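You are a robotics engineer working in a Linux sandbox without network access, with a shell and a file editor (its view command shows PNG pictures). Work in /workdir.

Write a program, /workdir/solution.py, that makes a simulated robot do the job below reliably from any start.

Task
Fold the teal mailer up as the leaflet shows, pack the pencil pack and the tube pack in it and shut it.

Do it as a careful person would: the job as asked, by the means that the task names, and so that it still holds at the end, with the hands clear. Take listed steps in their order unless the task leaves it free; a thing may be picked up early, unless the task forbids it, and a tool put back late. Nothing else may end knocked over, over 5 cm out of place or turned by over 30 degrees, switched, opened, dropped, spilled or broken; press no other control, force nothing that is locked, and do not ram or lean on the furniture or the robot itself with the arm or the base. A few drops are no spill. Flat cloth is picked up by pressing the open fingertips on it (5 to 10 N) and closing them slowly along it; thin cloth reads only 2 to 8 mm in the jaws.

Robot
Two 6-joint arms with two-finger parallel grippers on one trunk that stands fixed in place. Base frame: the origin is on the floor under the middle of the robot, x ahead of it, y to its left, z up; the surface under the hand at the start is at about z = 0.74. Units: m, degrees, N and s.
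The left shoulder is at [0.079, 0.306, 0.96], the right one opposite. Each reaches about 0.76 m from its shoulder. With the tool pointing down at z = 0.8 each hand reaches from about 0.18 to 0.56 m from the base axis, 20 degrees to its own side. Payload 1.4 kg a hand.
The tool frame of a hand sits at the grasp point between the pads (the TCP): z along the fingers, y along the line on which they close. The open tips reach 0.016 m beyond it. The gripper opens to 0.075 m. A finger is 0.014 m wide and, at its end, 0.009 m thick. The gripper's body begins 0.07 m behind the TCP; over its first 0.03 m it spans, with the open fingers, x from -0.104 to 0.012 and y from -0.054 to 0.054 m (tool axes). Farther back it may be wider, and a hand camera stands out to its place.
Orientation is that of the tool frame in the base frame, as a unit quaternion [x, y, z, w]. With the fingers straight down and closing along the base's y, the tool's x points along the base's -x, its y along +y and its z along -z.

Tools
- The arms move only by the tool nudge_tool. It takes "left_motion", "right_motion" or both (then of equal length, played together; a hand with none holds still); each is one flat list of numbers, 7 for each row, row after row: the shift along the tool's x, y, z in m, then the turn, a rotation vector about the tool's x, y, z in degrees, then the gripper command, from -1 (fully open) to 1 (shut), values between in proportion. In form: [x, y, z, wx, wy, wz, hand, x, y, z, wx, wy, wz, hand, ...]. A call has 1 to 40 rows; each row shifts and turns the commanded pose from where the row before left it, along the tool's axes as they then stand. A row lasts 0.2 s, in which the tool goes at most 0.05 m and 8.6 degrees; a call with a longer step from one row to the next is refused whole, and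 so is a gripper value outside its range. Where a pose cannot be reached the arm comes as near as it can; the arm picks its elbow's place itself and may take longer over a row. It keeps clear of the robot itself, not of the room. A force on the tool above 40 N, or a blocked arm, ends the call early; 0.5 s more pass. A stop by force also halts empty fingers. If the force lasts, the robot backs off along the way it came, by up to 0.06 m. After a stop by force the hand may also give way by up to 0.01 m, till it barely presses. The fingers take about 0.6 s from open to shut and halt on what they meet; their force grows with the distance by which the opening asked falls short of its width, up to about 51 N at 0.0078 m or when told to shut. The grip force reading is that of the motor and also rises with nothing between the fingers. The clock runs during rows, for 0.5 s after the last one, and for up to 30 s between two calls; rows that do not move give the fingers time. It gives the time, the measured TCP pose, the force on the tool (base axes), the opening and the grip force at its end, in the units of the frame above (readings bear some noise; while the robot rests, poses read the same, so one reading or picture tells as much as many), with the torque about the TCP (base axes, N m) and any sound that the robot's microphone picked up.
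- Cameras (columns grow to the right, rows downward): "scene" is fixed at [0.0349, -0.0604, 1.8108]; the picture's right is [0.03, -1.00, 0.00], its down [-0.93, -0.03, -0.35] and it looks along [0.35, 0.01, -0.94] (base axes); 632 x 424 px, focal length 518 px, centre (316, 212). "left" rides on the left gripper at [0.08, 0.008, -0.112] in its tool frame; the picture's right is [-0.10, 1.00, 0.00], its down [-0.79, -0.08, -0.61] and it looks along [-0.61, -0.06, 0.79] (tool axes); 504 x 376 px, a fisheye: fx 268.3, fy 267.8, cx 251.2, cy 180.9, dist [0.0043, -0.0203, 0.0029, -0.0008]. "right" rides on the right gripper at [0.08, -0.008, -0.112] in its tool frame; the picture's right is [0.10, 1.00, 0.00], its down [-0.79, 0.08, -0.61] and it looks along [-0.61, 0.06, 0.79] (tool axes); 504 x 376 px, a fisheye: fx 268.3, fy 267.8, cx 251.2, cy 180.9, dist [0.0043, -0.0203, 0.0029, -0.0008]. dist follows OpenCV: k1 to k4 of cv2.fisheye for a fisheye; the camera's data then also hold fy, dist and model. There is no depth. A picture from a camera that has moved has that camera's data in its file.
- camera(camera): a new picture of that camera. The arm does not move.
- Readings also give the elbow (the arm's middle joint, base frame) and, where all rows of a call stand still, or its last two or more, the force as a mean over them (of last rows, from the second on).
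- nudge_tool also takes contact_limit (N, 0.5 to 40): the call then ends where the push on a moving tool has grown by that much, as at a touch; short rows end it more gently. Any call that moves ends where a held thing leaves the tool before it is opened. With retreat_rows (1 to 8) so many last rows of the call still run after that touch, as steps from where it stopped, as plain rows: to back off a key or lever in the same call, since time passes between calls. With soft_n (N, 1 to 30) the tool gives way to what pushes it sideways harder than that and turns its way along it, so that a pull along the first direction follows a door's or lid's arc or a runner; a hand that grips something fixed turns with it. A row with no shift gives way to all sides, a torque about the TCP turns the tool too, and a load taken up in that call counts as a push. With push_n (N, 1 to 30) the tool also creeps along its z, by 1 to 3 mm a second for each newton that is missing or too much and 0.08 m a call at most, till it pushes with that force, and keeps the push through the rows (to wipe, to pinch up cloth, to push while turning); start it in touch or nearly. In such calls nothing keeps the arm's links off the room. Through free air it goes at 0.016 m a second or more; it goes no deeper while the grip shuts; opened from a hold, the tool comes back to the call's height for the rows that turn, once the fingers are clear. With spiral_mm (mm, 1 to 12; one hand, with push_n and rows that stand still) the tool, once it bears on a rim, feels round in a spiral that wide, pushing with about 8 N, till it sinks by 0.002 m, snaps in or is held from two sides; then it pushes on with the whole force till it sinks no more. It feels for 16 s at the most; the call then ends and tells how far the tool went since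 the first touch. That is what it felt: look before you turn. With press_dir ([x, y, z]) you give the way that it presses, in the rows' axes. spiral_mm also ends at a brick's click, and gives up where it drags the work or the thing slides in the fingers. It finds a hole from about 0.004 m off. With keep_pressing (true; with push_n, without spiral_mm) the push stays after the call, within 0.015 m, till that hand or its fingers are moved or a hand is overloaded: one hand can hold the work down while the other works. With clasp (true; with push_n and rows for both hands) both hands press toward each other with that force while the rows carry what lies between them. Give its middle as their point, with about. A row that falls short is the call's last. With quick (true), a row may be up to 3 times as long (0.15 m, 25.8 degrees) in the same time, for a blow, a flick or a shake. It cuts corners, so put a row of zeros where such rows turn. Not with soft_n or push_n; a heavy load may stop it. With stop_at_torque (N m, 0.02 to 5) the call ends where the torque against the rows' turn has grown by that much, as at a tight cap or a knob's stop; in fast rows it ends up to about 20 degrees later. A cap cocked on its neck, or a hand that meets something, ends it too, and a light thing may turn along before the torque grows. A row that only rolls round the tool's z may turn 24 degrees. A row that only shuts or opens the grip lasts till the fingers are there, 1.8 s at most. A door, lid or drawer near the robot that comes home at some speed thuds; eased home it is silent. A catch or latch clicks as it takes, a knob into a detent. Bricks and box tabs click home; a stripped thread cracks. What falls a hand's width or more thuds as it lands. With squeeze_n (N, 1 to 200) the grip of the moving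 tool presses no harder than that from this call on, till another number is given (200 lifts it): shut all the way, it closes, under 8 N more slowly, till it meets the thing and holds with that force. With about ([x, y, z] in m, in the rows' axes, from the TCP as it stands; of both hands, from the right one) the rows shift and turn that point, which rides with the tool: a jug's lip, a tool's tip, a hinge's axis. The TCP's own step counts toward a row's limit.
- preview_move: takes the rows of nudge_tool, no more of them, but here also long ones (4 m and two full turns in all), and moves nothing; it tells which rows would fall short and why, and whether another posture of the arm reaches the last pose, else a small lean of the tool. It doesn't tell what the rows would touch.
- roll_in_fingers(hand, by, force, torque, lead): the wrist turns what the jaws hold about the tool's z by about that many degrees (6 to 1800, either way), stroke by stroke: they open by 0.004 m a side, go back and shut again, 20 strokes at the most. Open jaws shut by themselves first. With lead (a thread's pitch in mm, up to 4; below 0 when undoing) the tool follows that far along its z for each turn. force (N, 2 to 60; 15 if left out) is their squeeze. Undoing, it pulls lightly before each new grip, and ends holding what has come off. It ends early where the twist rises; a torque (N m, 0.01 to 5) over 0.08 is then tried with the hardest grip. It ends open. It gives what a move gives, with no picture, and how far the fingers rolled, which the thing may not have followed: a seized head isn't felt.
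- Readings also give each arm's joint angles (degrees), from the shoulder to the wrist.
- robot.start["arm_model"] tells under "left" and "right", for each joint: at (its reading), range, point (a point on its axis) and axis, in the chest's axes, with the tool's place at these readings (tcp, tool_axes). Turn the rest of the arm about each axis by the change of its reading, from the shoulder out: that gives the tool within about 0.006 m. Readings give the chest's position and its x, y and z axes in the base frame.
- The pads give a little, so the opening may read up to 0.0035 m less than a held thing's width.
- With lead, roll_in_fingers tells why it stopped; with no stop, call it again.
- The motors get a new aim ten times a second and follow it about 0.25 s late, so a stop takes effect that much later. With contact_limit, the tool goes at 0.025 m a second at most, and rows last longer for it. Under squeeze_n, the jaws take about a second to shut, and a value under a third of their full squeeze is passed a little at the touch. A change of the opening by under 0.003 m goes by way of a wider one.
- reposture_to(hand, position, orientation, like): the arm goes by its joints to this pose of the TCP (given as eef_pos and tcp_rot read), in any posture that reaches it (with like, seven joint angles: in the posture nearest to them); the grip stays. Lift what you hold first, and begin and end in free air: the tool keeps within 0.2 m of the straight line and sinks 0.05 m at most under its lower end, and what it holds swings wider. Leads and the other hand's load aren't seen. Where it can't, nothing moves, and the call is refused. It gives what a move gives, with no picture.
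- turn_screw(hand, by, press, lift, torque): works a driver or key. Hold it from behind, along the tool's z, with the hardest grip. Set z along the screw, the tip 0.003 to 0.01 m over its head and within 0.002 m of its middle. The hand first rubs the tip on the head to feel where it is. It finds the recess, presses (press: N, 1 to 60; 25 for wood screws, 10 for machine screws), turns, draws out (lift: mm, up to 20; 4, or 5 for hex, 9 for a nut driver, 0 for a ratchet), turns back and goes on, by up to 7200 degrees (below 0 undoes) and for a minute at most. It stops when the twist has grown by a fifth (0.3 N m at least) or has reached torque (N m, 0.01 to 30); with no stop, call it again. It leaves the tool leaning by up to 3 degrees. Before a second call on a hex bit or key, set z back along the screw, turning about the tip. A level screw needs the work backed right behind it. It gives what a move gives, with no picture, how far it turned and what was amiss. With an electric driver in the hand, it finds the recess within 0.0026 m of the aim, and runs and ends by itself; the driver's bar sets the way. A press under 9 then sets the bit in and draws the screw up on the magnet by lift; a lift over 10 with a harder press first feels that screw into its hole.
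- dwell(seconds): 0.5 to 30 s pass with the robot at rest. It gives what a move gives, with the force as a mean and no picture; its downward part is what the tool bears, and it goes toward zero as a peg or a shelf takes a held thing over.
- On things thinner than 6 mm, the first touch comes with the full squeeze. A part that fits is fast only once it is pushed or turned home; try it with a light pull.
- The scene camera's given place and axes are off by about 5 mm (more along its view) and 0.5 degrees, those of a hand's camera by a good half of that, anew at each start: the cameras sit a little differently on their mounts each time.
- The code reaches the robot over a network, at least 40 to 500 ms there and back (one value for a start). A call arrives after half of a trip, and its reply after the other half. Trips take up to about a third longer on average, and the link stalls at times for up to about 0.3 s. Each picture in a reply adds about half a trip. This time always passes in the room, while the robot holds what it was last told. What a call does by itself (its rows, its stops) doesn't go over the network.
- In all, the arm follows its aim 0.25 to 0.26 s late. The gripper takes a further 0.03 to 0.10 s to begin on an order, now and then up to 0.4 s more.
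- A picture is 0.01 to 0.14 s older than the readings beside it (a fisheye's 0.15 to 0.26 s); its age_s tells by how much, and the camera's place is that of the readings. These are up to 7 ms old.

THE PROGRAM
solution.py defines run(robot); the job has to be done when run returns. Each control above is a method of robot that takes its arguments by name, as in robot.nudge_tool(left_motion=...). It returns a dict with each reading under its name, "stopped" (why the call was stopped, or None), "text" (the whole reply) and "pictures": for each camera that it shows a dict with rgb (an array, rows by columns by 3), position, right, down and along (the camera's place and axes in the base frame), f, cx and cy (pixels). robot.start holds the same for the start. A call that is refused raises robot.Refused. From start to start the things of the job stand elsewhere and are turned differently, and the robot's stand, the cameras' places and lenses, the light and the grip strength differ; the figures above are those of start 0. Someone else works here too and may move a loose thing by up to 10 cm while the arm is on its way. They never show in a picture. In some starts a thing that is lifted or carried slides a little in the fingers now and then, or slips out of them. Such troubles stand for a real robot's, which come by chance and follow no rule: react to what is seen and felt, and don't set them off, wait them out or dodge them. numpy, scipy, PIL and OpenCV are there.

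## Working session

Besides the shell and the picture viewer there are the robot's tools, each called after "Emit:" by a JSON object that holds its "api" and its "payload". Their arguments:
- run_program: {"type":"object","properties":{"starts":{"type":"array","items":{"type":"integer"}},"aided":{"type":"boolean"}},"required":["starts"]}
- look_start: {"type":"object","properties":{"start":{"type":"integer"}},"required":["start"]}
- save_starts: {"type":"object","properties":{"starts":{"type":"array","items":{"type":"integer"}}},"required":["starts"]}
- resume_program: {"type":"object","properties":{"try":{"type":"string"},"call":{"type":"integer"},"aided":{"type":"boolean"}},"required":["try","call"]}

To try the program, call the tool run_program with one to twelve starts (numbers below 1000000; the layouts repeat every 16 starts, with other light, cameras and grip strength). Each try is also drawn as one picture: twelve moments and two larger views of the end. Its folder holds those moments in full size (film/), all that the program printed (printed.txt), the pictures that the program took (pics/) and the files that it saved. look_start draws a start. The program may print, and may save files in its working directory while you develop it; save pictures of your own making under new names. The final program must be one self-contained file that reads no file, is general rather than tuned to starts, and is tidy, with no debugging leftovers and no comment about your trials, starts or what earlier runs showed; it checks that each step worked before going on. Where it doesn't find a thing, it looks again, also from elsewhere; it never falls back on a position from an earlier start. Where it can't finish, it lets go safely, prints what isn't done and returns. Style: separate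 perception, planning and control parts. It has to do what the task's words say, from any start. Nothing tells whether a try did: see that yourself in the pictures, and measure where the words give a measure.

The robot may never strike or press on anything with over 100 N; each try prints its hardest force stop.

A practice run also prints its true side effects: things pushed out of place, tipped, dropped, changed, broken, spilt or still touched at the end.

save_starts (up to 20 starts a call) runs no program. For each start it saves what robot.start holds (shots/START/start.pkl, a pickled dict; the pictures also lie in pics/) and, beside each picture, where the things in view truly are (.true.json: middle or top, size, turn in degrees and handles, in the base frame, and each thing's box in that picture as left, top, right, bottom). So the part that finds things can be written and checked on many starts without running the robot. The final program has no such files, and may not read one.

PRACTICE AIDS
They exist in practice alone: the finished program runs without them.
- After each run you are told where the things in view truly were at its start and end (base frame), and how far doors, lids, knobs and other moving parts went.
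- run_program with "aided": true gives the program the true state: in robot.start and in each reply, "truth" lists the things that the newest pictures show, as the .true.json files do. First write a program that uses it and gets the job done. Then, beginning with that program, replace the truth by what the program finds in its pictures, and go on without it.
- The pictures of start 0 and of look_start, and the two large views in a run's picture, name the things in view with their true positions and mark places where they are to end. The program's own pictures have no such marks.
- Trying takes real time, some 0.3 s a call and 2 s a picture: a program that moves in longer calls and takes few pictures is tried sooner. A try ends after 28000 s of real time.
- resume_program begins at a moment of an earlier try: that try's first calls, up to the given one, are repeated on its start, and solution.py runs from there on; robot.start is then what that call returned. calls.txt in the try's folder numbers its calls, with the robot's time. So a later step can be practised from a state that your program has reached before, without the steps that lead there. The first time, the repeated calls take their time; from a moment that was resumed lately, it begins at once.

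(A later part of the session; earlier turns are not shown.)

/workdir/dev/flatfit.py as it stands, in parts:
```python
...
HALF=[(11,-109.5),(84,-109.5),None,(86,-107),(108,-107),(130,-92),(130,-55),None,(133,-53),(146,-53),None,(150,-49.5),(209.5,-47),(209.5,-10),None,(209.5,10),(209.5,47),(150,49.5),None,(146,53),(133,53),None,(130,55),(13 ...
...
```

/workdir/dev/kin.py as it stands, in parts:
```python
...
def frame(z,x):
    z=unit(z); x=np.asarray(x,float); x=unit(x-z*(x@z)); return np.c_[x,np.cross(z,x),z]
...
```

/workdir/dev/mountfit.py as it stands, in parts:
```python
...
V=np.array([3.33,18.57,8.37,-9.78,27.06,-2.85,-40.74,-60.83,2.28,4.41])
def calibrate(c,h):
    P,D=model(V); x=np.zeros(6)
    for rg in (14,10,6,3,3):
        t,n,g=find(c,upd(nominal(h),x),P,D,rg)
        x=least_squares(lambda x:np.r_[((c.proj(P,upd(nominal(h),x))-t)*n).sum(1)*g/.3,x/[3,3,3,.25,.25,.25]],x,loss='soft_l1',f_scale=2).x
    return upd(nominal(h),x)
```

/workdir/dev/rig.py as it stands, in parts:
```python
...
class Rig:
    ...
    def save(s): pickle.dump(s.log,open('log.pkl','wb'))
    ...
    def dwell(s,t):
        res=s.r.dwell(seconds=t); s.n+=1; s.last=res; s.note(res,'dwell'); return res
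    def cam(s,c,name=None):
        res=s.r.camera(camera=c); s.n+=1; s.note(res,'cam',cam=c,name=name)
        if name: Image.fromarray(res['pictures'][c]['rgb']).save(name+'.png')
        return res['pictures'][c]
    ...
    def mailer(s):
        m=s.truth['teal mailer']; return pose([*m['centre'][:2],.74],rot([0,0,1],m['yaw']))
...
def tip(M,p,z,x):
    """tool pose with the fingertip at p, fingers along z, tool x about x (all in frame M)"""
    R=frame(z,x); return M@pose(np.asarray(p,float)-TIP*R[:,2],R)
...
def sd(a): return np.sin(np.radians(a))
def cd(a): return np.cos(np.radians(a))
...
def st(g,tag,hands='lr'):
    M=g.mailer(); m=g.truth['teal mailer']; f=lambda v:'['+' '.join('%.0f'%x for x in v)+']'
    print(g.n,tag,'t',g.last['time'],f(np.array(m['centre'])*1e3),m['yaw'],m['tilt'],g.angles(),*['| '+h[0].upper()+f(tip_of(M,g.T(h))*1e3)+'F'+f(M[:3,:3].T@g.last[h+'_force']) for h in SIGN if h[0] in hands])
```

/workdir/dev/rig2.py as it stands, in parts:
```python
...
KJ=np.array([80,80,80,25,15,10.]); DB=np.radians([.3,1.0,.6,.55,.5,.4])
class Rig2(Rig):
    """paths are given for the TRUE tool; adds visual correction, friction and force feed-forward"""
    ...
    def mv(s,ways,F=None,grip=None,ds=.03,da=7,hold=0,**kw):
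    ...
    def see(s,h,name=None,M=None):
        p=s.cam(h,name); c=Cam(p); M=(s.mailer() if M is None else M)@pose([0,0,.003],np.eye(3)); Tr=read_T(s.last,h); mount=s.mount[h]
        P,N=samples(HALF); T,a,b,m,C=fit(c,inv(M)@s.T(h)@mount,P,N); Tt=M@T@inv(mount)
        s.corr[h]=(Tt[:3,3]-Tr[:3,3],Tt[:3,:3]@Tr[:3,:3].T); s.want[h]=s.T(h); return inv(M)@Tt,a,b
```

```bash
cd /workdir
cat > solution.py <<'EOF'
import sys; sys.path.insert(0,'/workdir/dev')
from rig2 import *
def run(robot):
    g=Rig2(robot)
    try:
        M=g.mailer(); V=lambda *v: M[:3,:3]@v
        h='right'; R0=frame([0,0,-1],[0,-1,0])
        for a in (-28,-34,-38,-42,-46):
            R=R0@rot([0,1,0],a); P=lambda w: tip(M,[.03,0,w],R[:,2],R[:,0])
            g.mv({h:P(.04)},grip={h:1})
            if a==-28: g.see(h)
            g.mv({h:P(.005)},ds=.005,F={h:V(0,0,-3)},hold=2)
            T,n,m=g.see(h); print(a,n,m,'n',T[2,:3].round(3),'support %.1f'%(T[2,3]*1e3),'excess %.1f'%(T[2,3]*1e3+16*T[2,2]),g.last[h+'_force'])
            g.mv({h:P(.04)},F={h:V(0,0,0)})
        zl,xl=[.6,0,-1],[0,-1,0]
        zr,xr=[0,-.05,-1],[1,0,0]
        P=lambda v,w: tip(M,[.07,v-.0085,w],zr,xr)
        g.mv({'right':[P(-.115,.05),P(-.115,.015)]},grip={'right':1}); g.see('right'); 
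        L=lambda w: tip(M,[-.04,.025,w],zl,xl)
        g.mv({'left':[L(.1),L(.02)]},grip={'left':1}); g.see('left')
        g.mv({'left':L(.007)},ds=.005); g.mv({'left':L(.007)},F={'left':V(0,0,-10)},hold=2); st(g,'press')
        g.mv({'right':P(-.114,0)},F={'right':V(0,0,-1)},ds=.005); st(g,'touch')
        g.mv({'right':P(-.1095,0)},F={'right':V(0,3,-1)},ds=.002); st(g,'push')
        g.cam('right','r1')
        def arc(a,r=.058): return P(-.0515-r*cd(a),r*sd(a))
        for a in (5,10,20,30,40,60):
            g.mv({'right':arc(a)},F={'right':V(0,3*cd(a),-3*sd(a)*.5)},ds=.003); st(g,'%d'%a)
            if a==10: g.cam('right','r10')
        g.cam('right','r60')
        g.mv({'right':arc(60,.045)},F={'right':V(0,0,0)},ds=.003); st(g,'in')
        g.mv({'right':arc(20,.045)},ds=.01); st(g,'rel')
        for top in (90,120,150):
            g.mv({'right':[arc(a,.045) for a in range(20,top+1,10)]},ds=.01); st(g,'to %d'%top)
            g.mv({'right':[arc(a,.045) for a in range(top,10,-10)]},ds=.01); st(g,'rel')
            g.dwell(3); st(g,'later')
    finally: g.save()
EOF
```

```text
(no output)
```

Emit:
{"api": "run_program", "payload": {"starts": [6], "aided": true}}

```text
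start 6: the program ran to its end; ended at 79 s after 49 calls; force stops 0; side effects: mailer is still touched; picture: runs/011_start6/film.png
truly, at the start (base frame, m): teal mailer middle [0.419, -0.023, 0.742], turned -88.0 degrees; pencil pack middle [0.596, 0.212, 0.748], turned -102.0 degrees; teal mailer inside top [0.423, -0.023, 0.743], turned -88.0 degrees; tube pack middle [0.58, -0.294, 0.748], turned -120.0 degrees; teal mailer left inner wall middle [0.414, 0.158, 0.742], turned to 0.0 degrees (shut 90.0, open 0.0); teal mailer right inner wall middle [0.424, -0.204, 0.742], turned to 0.0 degrees (shut 90.0, open 0.0); teal mailer left wall top middle [0.415, 0.127, 0.742], turned to 0.0 degrees (shut 90.0, open 0.0); teal mailer right wall top middle [0.423, -0.173, 0.742], turned to 0.0 degrees (shut 90.0, open 0.0)
truly, at the end (base frame, m): teal mailer middle [0.428, -0.019, 0.741], turned -89.0 degrees; pencil pack middle [0.596, 0.212, 0.748], turned -102.0 degrees; teal mailer inside top [0.432, -0.019, 0.743], turned -89.0 degrees; tube pack middle [0.58, -0.294, 0.748], turned -120.0 degrees; teal mailer right front ear middle [0.351, -0.128, 0.742], turned to 0.0 degrees (shut 90.0, open 0.0); teal mailer back wall middle [0.508, -0.018, 0.741], turned to 0.0 degrees (shut 90.0, open 0.0); teal mailer left outer wall middle [0.425, 0.098, 0.741], turned to 0.0 degrees (shut 90.0, open 0.0); teal mailer front wall middle [0.347, -0.021, 0.742], turned to 0.1 degrees (shut 90.0, open 0.0); teal mailer left back ear middle [0.505, 0.09, 0.742], turned to 0.0 degrees (shut 90.0, open 0.0); teal mailer left wall top middle [0.425, 0.131, 0.742], turned to 0.0 degrees (shut 90.0, open 0.0); teal mailer left front ear middle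 [0.347, 0.087, 0.742], turned to 0.0 degrees (shut 90.0, open 0.0); teal mailer right outer wall middle [0.43, -0.137, 0.742], turned to 0.0 degrees (shut 90.0, open 0.0); teal mailer right wall top middle [0.431, -0.169, 0.742], turned to -0.0 degrees (shut 90.0, open 0.0); teal mailer left inner wall middle [0.424, 0.162, 0.742], turned to 0.0 degrees (shut 90.0, open 0.0); teal mailer lid middle [0.587, -0.016, 0.742], turned to -0.0 degrees (shut 90.0, open 0.0); teal mailer right inner wall middle [0.431, -0.201, 0.742], turned to -0.0 degrees (shut 90.0, open 0.0)
truly, parts that move: teal mailer left inner wall turns from 90 (shut) to 0 (open) degrees: 0 at the start, 0 to 0 on the way, 0 at the end; teal mailer right inner wall turns from 90 (shut) to 0 (open) degrees: 0 at the start, 0 to 0 on the way, -0 at the end; teal mailer left wall top turns from 90 (shut) to 0 (open) degrees: 0 at the start, 0 to 0 on the way, 0 at the end; teal mailer right wall top turns from 90 (shut) to 0 (open) degrees: 0 at the start, 0 to 0 on the way, -0 at the end; teal mailer front wall turns from 90 (shut) to 0 (open) degrees: 0 at the start, 0 to 0.1 on the way, 0.1 at the end; teal mailer right outer wall turns from 90 (shut) to 0 (open) degrees: -0 at the start, -0 to -0 on the way, 0 at the end; teal mailer back wall turns from 90 (shut) to 0 (open) degrees: -0 at the start, -0 to -0 on the way, 0 at the end; teal mailer right front ear turns from 90 (shut) to 0 (open) degrees: -0 at the start, -0 to -0 on the way, 0 at the end
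-28 174 192 n [-0.46  -0.008 -0.888] support 17.6 excess 3.4 [-5.0, -1.2, 7.9]
-34 184 198 n [-0.534 -0.025 -0.845] support 17.5 excess 4.0 [-4.2, -0.9, 10.8]
-38 181 202 n [-0.601 -0.028 -0.799] support 17.1 excess 4.3 [-4.6, -2.4, 10.2]
-42 180 193 n [-0.663 -0.022 -0.749] support 16.8 excess 4.8 [-5.3, -2.2, 10.9]
-46 162 175 n [-0.737  0.004 -0.676] support 16.6 excess 5.8 [0.3, -1.1, 4.4]
27 press t 37.6 [428 -19 741] -89.0 0  | L[-38 16 5]F[-2 -1 10] | R[80 -133 5]F[0 -0 1]
28 touch t 38.6 [428 -19 741] -89.0 0  | L[-37 16 5]F[-2 0 11] | R[81 -134 1]F[0 -1 7]
29 push t 39.8 [428 -19 741] -89.0 0  | L[-37 16 5]F[-1 0 11] | R[78 -119 1]F[-0 -1 1]
31 5 t 41.0 [428 -19 741] -89.0 0  | L[-37 16 5]F[-1 0 12] | R[72 -113 9]F[0 -1 -1]
32 10 t 42.0 [428 -19 741] -89.0 0  | L[-37 16 5]F[-1 -0 11] | R[72 -111 13]F[0 -0 -1]
34 20 t 43.6 [428 -19 741] -89.0 0  | L[-37 16 5]F[-1 0 12] | R[72 -110 22]F[0 -1 -1]
35 30 t 45.0 [428 -19 741] -89.0 0  | L[-37 16 5]F[-3 1 12] | R[73 -107 30]F[0 -0 -1]
36 40 t 46.4 [428 -19 741] -89.0 0  | L[-37 16 5]F[-2 1 12] | R[74 -103 38]F[-0 -1 -1]
37 60 t 48.4 [428 -19 741] -89.0 0  | L[-37 16 5]F[-1 1 12] | R[76 -92 49]F[1 -2 0]
39 in t 50.2 [428 -19 741] -89.0 0  | L[-37 16 5]F[-2 1 12] | R[77 -90 38]F[-1 -0 0]
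40 rel t 51.6 [428 -19 741] -89.0 0  | L[-37 16 5]F[-1 0 11] | R[78 -112 13]F[0 1 -0]
41 to 90 t 53.8 [428 -19 741] -89.0 0  | L[-37 16 5]F[-2 -1 12] | R[76 -69 44]F[2 -2 -0]
42 rel t 56.0 [428 -19 741] -89.0 0  | L[-37 16 5]F[-1 -1 13] | R[78 -111 14]F[-0 0 1]
43 later t 59.6 [428 -19 741] -89.0 0  | L[-37 16 5]F[-2 0 12] | R[78 -112 14]F[-0 0 1]
44 to 120 t 62.4 [428 -19 741] -89.0 0  | L[-37 16 5]F[-1 0 12] | R[76 -46 39]F[2 -2 -1]
45 rel t 65.2 [428 -19 741] -89.0 0  | L[-37 16 5]F[-3 -0 12] | R[77 -111 14]F[0 0 1]
46 later t 68.8 [428 -19 741] -89.0 0  | L[-37 16 5]F[-1 -0 12] | R[77 -111 14]F[-0 0 1]
47 to 150 t 72.2 [428 -19 741] -89.0 0  | L[-37 16 5]F[-2 1 12] | R[75 -29 21]F[2 -2 1]
48 rel t 75.6 [428 -19 741] -89.0 0  | L[-37 16 5]F[-2 -0 11] | R[77 -111 14]F[-0 1 0]
49 later t 79.2 [428 -19 741] -89.0 0  | L[-37 16 5]F[-1 -0 12] | R[77 -112 14]F[-1 -0 1]
```

```bash
cd /workdir; python3 - <<'EOF'
s=open('solution.py').read()
a=s.index("        h='right'; R0"); b=s.index("        zl,xl=")
open('solution.py','w').write(s[:a]+s[b:])
EOF
```

```text
(no output)
```

Emit:
{"api": "run_program", "payload": {"starts": [6], "aided": true}}

```text
start 6: the program ran to its end; ended at 54 s after 28 calls; force stops 0; side effects: mailer is still touched; picture: runs/012_start6/film.png
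truly, at the start (base frame, m): teal mailer middle [0.419, -0.023, 0.742], turned -88.0 degrees; pencil pack middle [0.596, 0.212, 0.748], turned -102.0 degrees; teal mailer inside top [0.423, -0.023, 0.743], turned -88.0 degrees; tube pack middle [0.58, -0.294, 0.748], turned -120.0 degrees; teal mailer left inner wall middle [0.414, 0.158, 0.742], turned to 0.0 degrees (shut 90.0, open 0.0); teal mailer right inner wall middle [0.424, -0.204, 0.742], turned to 0.0 degrees (shut 90.0, open 0.0); teal mailer left wall top middle [0.415, 0.127, 0.742], turned to 0.0 degrees (shut 90.0, open 0.0); teal mailer right wall top middle [0.423, -0.173, 0.742], turned to 0.0 degrees (shut 90.0, open 0.0)
truly, at the end (base frame, m): teal mailer middle [0.419, -0.024, 0.741], turned -88.0 degrees; pencil pack middle [0.596, 0.212, 0.748], turned -102.0 degrees; teal mailer inside top [0.423, -0.024, 0.743], turned -88.0 degrees; tube pack middle [0.58, -0.294, 0.748], turned -120.0 degrees; teal mailer right front ear middle [0.344, -0.134, 0.742], turned to 0.0 degrees (shut 90.0, open 0.0); teal mailer back wall middle [0.5, -0.021, 0.741], turned to 0.0 degrees (shut 90.0, open 0.0); teal mailer left outer wall middle [0.416, 0.094, 0.742], turned to 0.0 degrees (shut 90.0, open 0.0); teal mailer front wall middle [0.339, -0.026, 0.742], turned to 0.7 degrees (shut 90.0, open 0.0); teal mailer left back ear middle [0.495, 0.086, 0.742], turned to 0.0 degrees (shut 90.0, open 0.0); teal mailer left wall top middle [0.415, 0.126, 0.742], turned to -0.0 degrees (shut 90.0, open 0.0); teal mailer right outer wall middle [0.423, -0.141, 0.742], turned to 0.0 degrees (shut 90.0, open 0.0); teal mailer left front ear middle [0.337, 0.081, 0.742], turned to 0.0 degrees (shut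 90.0, open 0.0); teal mailer right wall top middle [0.424, -0.174, 0.742], turned to -0.0 degrees (shut 90.0, open 0.0); teal mailer left inner wall middle [0.414, 0.157, 0.742], turned to -0.0 degrees (shut 90.0, open 0.0); teal mailer lid middle [0.579, -0.019, 0.742], turned to -0.0 degrees (shut 90.0, open 0.0); teal mailer left lid wing middle [0.576, 0.079, 0.742], turned to 0.0 degrees (shut 90.0, open 0.0)
truly, parts that move: teal mailer left inner wall turns from 90 (shut) to 0 (open) degrees: 0 at the start, 0 to 0 on the way, -0 at the end; teal mailer right inner wall turns from 90 (shut) to 0 (open) degrees: 0 at the start, 0 to 0 on the way, -0 at the end; teal mailer left wall top turns from 90 (shut) to 0 (open) degrees: 0 at the start, 0 to 0 on the way, -0 at the end; teal mailer right wall top turns from 90 (shut) to 0 (open) degrees: 0 at the start, 0 to 0 on the way, -0 at the end; teal mailer right front ear turns from 90 (shut) to 0 (open) degrees: -0 at the start, -0 to -0 on the way, 0 at the end; teal mailer front wall turns from 90 (shut) to 0 (open) degrees: 0 at the start, 0 to 4.4 on the way, 0.7 at the end; teal mailer right outer wall turns from 90 (shut) to 0 (open) degrees: -0 at the start, -0 to -0 on the way, 0 at the end; teal mailer left front ear turns from 90 (shut) to 0 (open) degrees: -0 at the start, -0 to -0 on the way, 0 at the end
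6 press t 12.0 [419 -24 741] -88.0 0  | L[-42 24 5]F[-1 -0 10] | R[63 -130 13]F[-0 1 0]
7 touch t 13.4 [419 -24 741] -88.0 0  | L[-42 24 5]F[-2 -1 10] | R[69 -126 1]F[0 -2 2]
8 push t 14.6 [419 -24 741] -88.0 0  | L[-42 24 5]F[-2 0 11] | R[70 -115 1]F[-0 -4 3]
10 5 t 15.8 [419 -24 741] -88.0 0 front wall=4.4 | L[-42 24 5]F[-2 -0 11] | R[70 -115 6]F[-1 -1 -1]
11 10 t 16.8 [419 -24 741] -88.0 0 front wall=0.7 | L[-42 24 5]F[-1 -1 11] | R[67 -110 13]F[-0 -1 -1]
13 20 t 18.4 [419 -24 741] -88.0 0 front wall=0.7 | L[-42 24 5]F[-2 0 11] | R[65 -103 21]F[-0 -0 -1]
14 30 t 19.8 [419 -24 741] -88.0 0 front wall=0.7 | L[-42 24 5]F[-2 -0 11] | R[67 -100 30]F[0 -0 -1]
15 40 t 21.2 [419 -24 741] -88.0 0 front wall=0.7 | L[-42 24 5]F[-1 1 11] | R[68 -95 38]F[-1 -0 -1]
16 60 t 23.2 [419 -24 741] -88.0 0 front wall=0.7 | L[-42 24 5]F[-1 -0 12] | R[69 -84 48]F[-0 -2 -0]
18 in t 25.0 [419 -24 741] -88.0 0 front wall=0.7 | L[-42 24 5]F[-2 -0 11] | R[72 -82 37]F[-0 -1 1]
19 rel t 26.4 [419 -24 741] -88.0 0 front wall=0.7 | L[-42 24 5]F[-1 0 11] | R[71 -104 12]F[-0 1 1]
20 to 90 t 28.6 [419 -24 741] -88.0 0 front wall=0.7 | L[-42 24 5]F[-2 -0 11] | R[70 -60 44]F[1 -2 -0]
21 rel t 30.8 [419 -24 741] -88.0 0 front wall=0.7 | L[-42 24 5]F[-2 -1 11] | R[69 -105 12]F[0 -0 1]
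22 later t 34.3 [419 -24 741] -88.0 0 front wall=0.7 | L[-42 24 5]F[-1 1 12] | R[69 -105 12]F[0 -0 0]
23 to 120 t 37.1 [419 -24 741] -88.0 0 front wall=0.7 | L[-42 24 5]F[-1 0 11] | R[70 -39 37]F[1 -2 0]
24 rel t 40.0 [419 -24 741] -88.0 0 front wall=0.7 | L[-42 24 5]F[-2 0 12] | R[70 -103 13]F[-0 1 0]
25 later t 43.5 [419 -24 741] -88.0 0 front wall=0.7 | L[-42 24 5]F[-3 -0 11] | R[70 -104 13]F[1 -1 2]
26 to 150 t 47.2 [419 -24 741] -88.0 0 front wall=0.7 | L[-42 24 5]F[-2 -1 12] | R[68 -19 22]F[0 -0 -0]
27 rel t 50.6 [419 -24 741] -88.0 0 front wall=0.7 | L[-42 24 5]F[-2 -1 12] | R[69 -103 13]F[-0 -1 1]
28 later t 54.1 [419 -24 741] -88.0 0 front wall=0.7 | L[-42 24 5]F[-2 -1 12] | R[70 -105 13]F[0 0 0]
```

```bash
cd /workdir; cat > solution.py <<'EOF'
import sys; sys.path.insert(0,'/workdir/dev')
from rig2 import *
def run(robot):
    g=Rig2(robot)
    try:
        M=g.mailer(); V=lambda *v: M[:3,:3]@v
        zl,xl=[.6,0,-1],[0,-1,0]
        zr,xr=[0,-.05,-1],[1,0,0]
        P=lambda v,w: tip(M,[.06,v-.0075,w],zr,xr)
        g.mv({'right':[P(-.115,.05),P(-.115,.015)]},grip={'right':1}); g.see('right'); 
        L=lambda w: tip(M,[-.04,.025,w],zl,xl)
        g.mv({'left':[L(.1),L(.02)]},grip={'left':1}); g.see('left')
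        g.mv({'left':L(.007)},ds=.005); g.mv({'left':L(.007)},F={'left':V(0,0,-20)},hold=2); st(g,'press')
        g.mv({'right':P(-.114,0)},F={'right':V(0,0,-1)},ds=.005); st(g,'touch')
        g.mv({'right':P(-.1095,0)},F={'right':V(0,7,-2)},ds=.002); st(g,'push')
        def arc(a,r=.058): return P(-.0515-r*cd(a),r*sd(a))
        for a in (10,25,40,60):
            g.mv({'right':arc(a)},F={'right':V(0,7*cd(a),-7*sd(a))},ds=.006); st(g,'%d'%a)
        g.cam('right','r60')
        g.mv({'right':arc(60,.075)},F={'right':V(0,0,0)},ds=.01); st(g,'off')
        g.mv({'right':arc(0,.07)},ds=.01); st(g,'down')
        for top in (60,90,120,150):
            g.mv({'right':[arc(0,.05)]+[arc(a,.045) for a in range(10,top+1,10)]},ds=.01); st(g,'to %d'%top)
            g.mv({'right':[arc(a,.045) for a in range(top,0,-10)]+[arc(0,.07)]},ds=.01); st(g,'rel')
            g.dwell(3); st(g,'later')
    finally: g.save()
EOF
```

```text
(no output)
```

Emit:
{"api": "run_program", "payload": {"starts": [6], "aided": true}}

```text
start 6: the program ran to its end; ended at 63 s after 27 calls; force stops 0; side effects: mailer is still touched; picture: runs/013_start6/film.png
truly, at the start (base frame, m): teal mailer middle [0.419, -0.023, 0.742], turned -88.0 degrees; pencil pack middle [0.596, 0.212, 0.748], turned -102.0 degrees; teal mailer inside top [0.423, -0.023, 0.743], turned -88.0 degrees; tube pack middle [0.58, -0.294, 0.748], turned -120.0 degrees; teal mailer left inner wall middle [0.414, 0.158, 0.742], turned to 0.0 degrees (shut 90.0, open 0.0); teal mailer right inner wall middle [0.424, -0.204, 0.742], turned to 0.0 degrees (shut 90.0, open 0.0); teal mailer left wall top middle [0.415, 0.127, 0.742], turned to 0.0 degrees (shut 90.0, open 0.0); teal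 mailer right wall top middle [0.423, -0.173, 0.742], turned to 0.0 degrees (shut 90.0, open 0.0)
truly, at the end (base frame, m): teal mailer middle [0.419, -0.024, 0.741], turned -88.0 degrees; pencil pack middle [0.596, 0.212, 0.748], turned -102.0 degrees; teal mailer inside top [0.423, -0.024, 0.743], turned -88.0 degrees; tube pack middle [0.58, -0.294, 0.748], turned -120.0 degrees; teal mailer right front ear middle [0.344, -0.134, 0.742], turned to -0.0 degrees (shut 90.0, open 0.0); teal mailer back wall middle [0.5, -0.021, 0.742], turned to 0.0 degrees (shut 90.0, open 0.0); teal mailer left outer wall middle [0.415, 0.094, 0.742], turned to 0.1 degrees (shut 90.0, open 0.0); teal mailer front wall middle [0.339, -0.026, 0.742], turned to 0.4 degrees (shut 90.0, open 0.0); teal mailer left back ear middle [0.495, 0.086, 0.742], turned to 0.1 degrees (shut 90.0, open 0.0); teal mailer left wall top middle [0.414, 0.126, 0.742], turned to -0.0 degrees (shut 90.0, open 0.0); teal mailer left front ear middle [0.337, 0.081, 0.742], turned to 0.0 degrees (shut 90.0, open 0.0); teal mailer left inner wall middle [0.413, 0.158, 0.742], turned to -0.0 degrees (shut 90.0, open 0.0); teal mailer right outer wall middle [0.423, -0.141, 0.742], turned to 0.0 degrees (shut 90.0, open 0.0); teal mailer lid middle [0.579, -0.018, 0.742], turned to -0.0 degrees (shut 90.0, open 0.0); teal mailer left lid wing middle [0.576, 0.08, 0.742], turned to 0.0 degrees (shut 90.0, open 0.0); teal mailer right wall top middle [0.424, -0.173, 0.742], turned to -0.0 degrees (shut 90.0, open 0.0)
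truly, parts that move: teal mailer left inner wall turns from 90 (shut) to 0 (open) degrees: 0 at the start, 0 to 0 on the way, -0 at the end; teal mailer right inner wall turns from 90 (shut) to 0 (open) degrees: 0 at the start, 0 to 0 on the way, -0 at the end; teal mailer left wall top turns from 90 (shut) to 0 (open) degrees: 0 at the start, 0 to 0 on the way, -0 at the end; teal mailer right wall top turns from 90 (shut) to 0 (open) degrees: 0 at the start, 0 to 0 on the way, -0 at the end; teal mailer right front ear turns from 90 (shut) to 0 (open) degrees: -0 at the start, -0 to -0 on the way, -0 at the end; teal mailer front wall turns from 90 (shut) to 0 (open) degrees: 0 at the start, 0 to 8.4 on the way, 0.4 at the end; teal mailer right outer wall turns from 90 (shut) to 0 (open) degrees: -0 at the start, -0 to 0.1 on the way, 0 at the end; teal mailer left front ear turns from 90 (shut) to 0 (open) degrees: -0 at the start, -0 to -0 on the way, 0 at the end
6 press t 12.1 [419 -23 741] -88.0 0  | L[-41 23 2]F[-2 2 22] | R[54 -129 13]F[-1 -1 -0]
7 touch t 13.4 [419 -23 741] -88.0 0  | L[-41 23 2]F[-2 0 20] | R[61 -125 0]F[-0 -1 4]
8 push t 14.6 [419 -23 741] -88.0 0  | L[-41 23 2]F[-2 0 20] | R[61 -114 1]F[-0 -5 0]
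9 10 t 15.6 [419 -23 741] -88.0 0 front wall=8.4 | L[-41 23 2]F[-1 1 20] | R[61 -113 10]F[-1 -4 -2]
10 25 t 16.8 [419 -23 741] -88.0 0  | L[-41 23 3]F[-1 -0 20] | R[58 -89 29]F[-0 -0 -1]
11 40 t 18.0 [419 -23 741] -88.0 0  | L[-41 23 3]F[-2 2 20] | R[57 -83 37]F[-0 1 0]
12 60 t 19.4 [419 -23 741] -88.0 0  | L[-41 23 3]F[-1 2 20] | R[63 -79 41]F[1 -2 -0]
14 off t 20.6 [419 -23 741] -88.0 0  | L[-41 23 3]F[-1 2 20] | R[60 -96 65]F[-1 1 -1]
15 down t 22.8 [419 -23 741] -88.0 0  | L[-41 23 3]F[-2 1 21] | R[62 -130 0]F[0 -1 8]
16 to 60 t 25.1 [419 -23 741] -88.0 0  | L[-41 23 3]F[-2 1 20] | R[60 -81 39]F[1 -2 0]
17 rel t 27.4 [419 -23 741] -88.0 0  | L[-41 23 3]F[-2 1 20] | R[61 -129 0]F[-1 0 -0]
18 later t 31.0 [419 -23 741] -88.0 0  | L[-41 23 3]F[-2 1 20] | R[61 -129 0]F[-0 1 -1]
19 to 90 t 33.8 [419 -24 741] -88.0 0  | L[-42 23 3]F[-2 -0 20] | R[59 -59 44]F[1 -2 -0]
20 rel t 36.8 [419 -24 741] -88.0 0  | L[-42 23 3]F[-2 -0 19] | R[59 -129 0]F[-0 2 0]
21 later t 40.4 [419 -24 741] -88.0 0  | L[-42 23 3]F[-1 1 20] | R[59 -129 1]F[-1 2 -0]
22 to 120 t 43.8 [419 -24 741] -88.0 0 front wall=0.6 | L[-42 23 3]F[-2 0 20] | R[58 -37 37]F[1 -2 1]
23 rel t 47.4 [419 -24 741] -88.0 0  | L[-42 23 3]F[-2 1 20] | R[58 -128 1]F[-1 1 0]
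24 later t 51.0 [419 -24 741] -88.0 0  | L[-42 23 3]F[-2 1 20] | R[58 -128 1]F[0 1 -1]
25 to 150 t 55.0 [419 -24 741] -88.0 0  | L[-42 23 3]F[-2 -0 20] | R[58 -19 21]F[0 -1 0]
26 rel t 59.2 [419 -24 741] -88.0 0  | L[-41 23 2]F[-2 2 20] | R[59 -129 2]F[0 1 -0]
27 later t 62.8 [419 -24 741] -88.0 0  | L[-41 23 2]F[-1 0 21] | R[59 -129 2]F[-1 1 -0]
```

```bash
cd /workdir; ls dev runs; cat solution.py
```

```text
dev:
__pycache__
armfit.py
cam.py
flatfit.py
kin.py
kin0.py
mont.py
mountfit.py
ortho.py
rig.py
rig2.py

runs:
002_start4
003_start3
004_start3
005_start3
006_start3
007_start6
008_start1
008_start6
009_start6
010_start1
010_start6
011_start6
012_start6
013_start6
import sys; sys.path.insert(0,'/workdir/dev')
from rig2 import *
def run(robot):
    g=Rig2(robot)
    try:
        M=g.mailer(); V=lambda *v: M[:3,:3]@v
        zl,xl=[.6,0,-1],[0,-1,0]
        zr,xr=[0,-.05,-1],[1,0,0]
        P=lambda v,w: tip(M,[.06,v-.0075,w],zr,xr)
        g.mv({'right':[P(-.115,.05),P(-.115,.015)]},grip={'right':1}); g.see('right'); 
        L=lambda w: tip(M,[-.04,.025,w],zl,xl)
        g.mv({'left':[L(.1),L(.02)]},grip={'left':1}); g.see('left')
        g.mv({'left':L(.007)},ds=.005); g.mv({'left':L(.007)},F={'left':V(0,0,-20)},hold=2); st(g,'press')
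        g.mv({'right':P(-.114,0)},F={'right':V(0,0,-1)},ds=.005); st(g,'touch')
        g.mv({'right':P(-.1095,0)},F={'right':V(0,7,-2)},ds=.002); st(g,'push')
        def arc(a,r=.058): return P(-.0515-r*cd(a),r*sd(a))
        for a in (10,25,40,60):
            g.mv({'right':arc(a)},F={'right':V(0,7*cd(a),-7*sd(a))},ds=.006); st(g,'%d'%a)
        g.cam('right','r60')
        g.mv({'right':arc(60,.075)},F={'right':V(0,0,0)},ds=.01); st(g,'off')
        g.mv({'right':arc(0,.07)},ds=.01); st(g,'down')
        for top in (60,90,120,150):
            g.mv({'right':[arc(0,.05)]+[arc(a,.045) for a in range(10,top+1,10)]},ds=.01); st(g,'to %d'%top)
            g.mv({'right':[arc(a,.045) for a in range(top,0,-10)]+[arc(0,.07)]},ds=.01); st(g,'rel')
            g.dwell(3); st(g,'later')
    finally: g.save()
```

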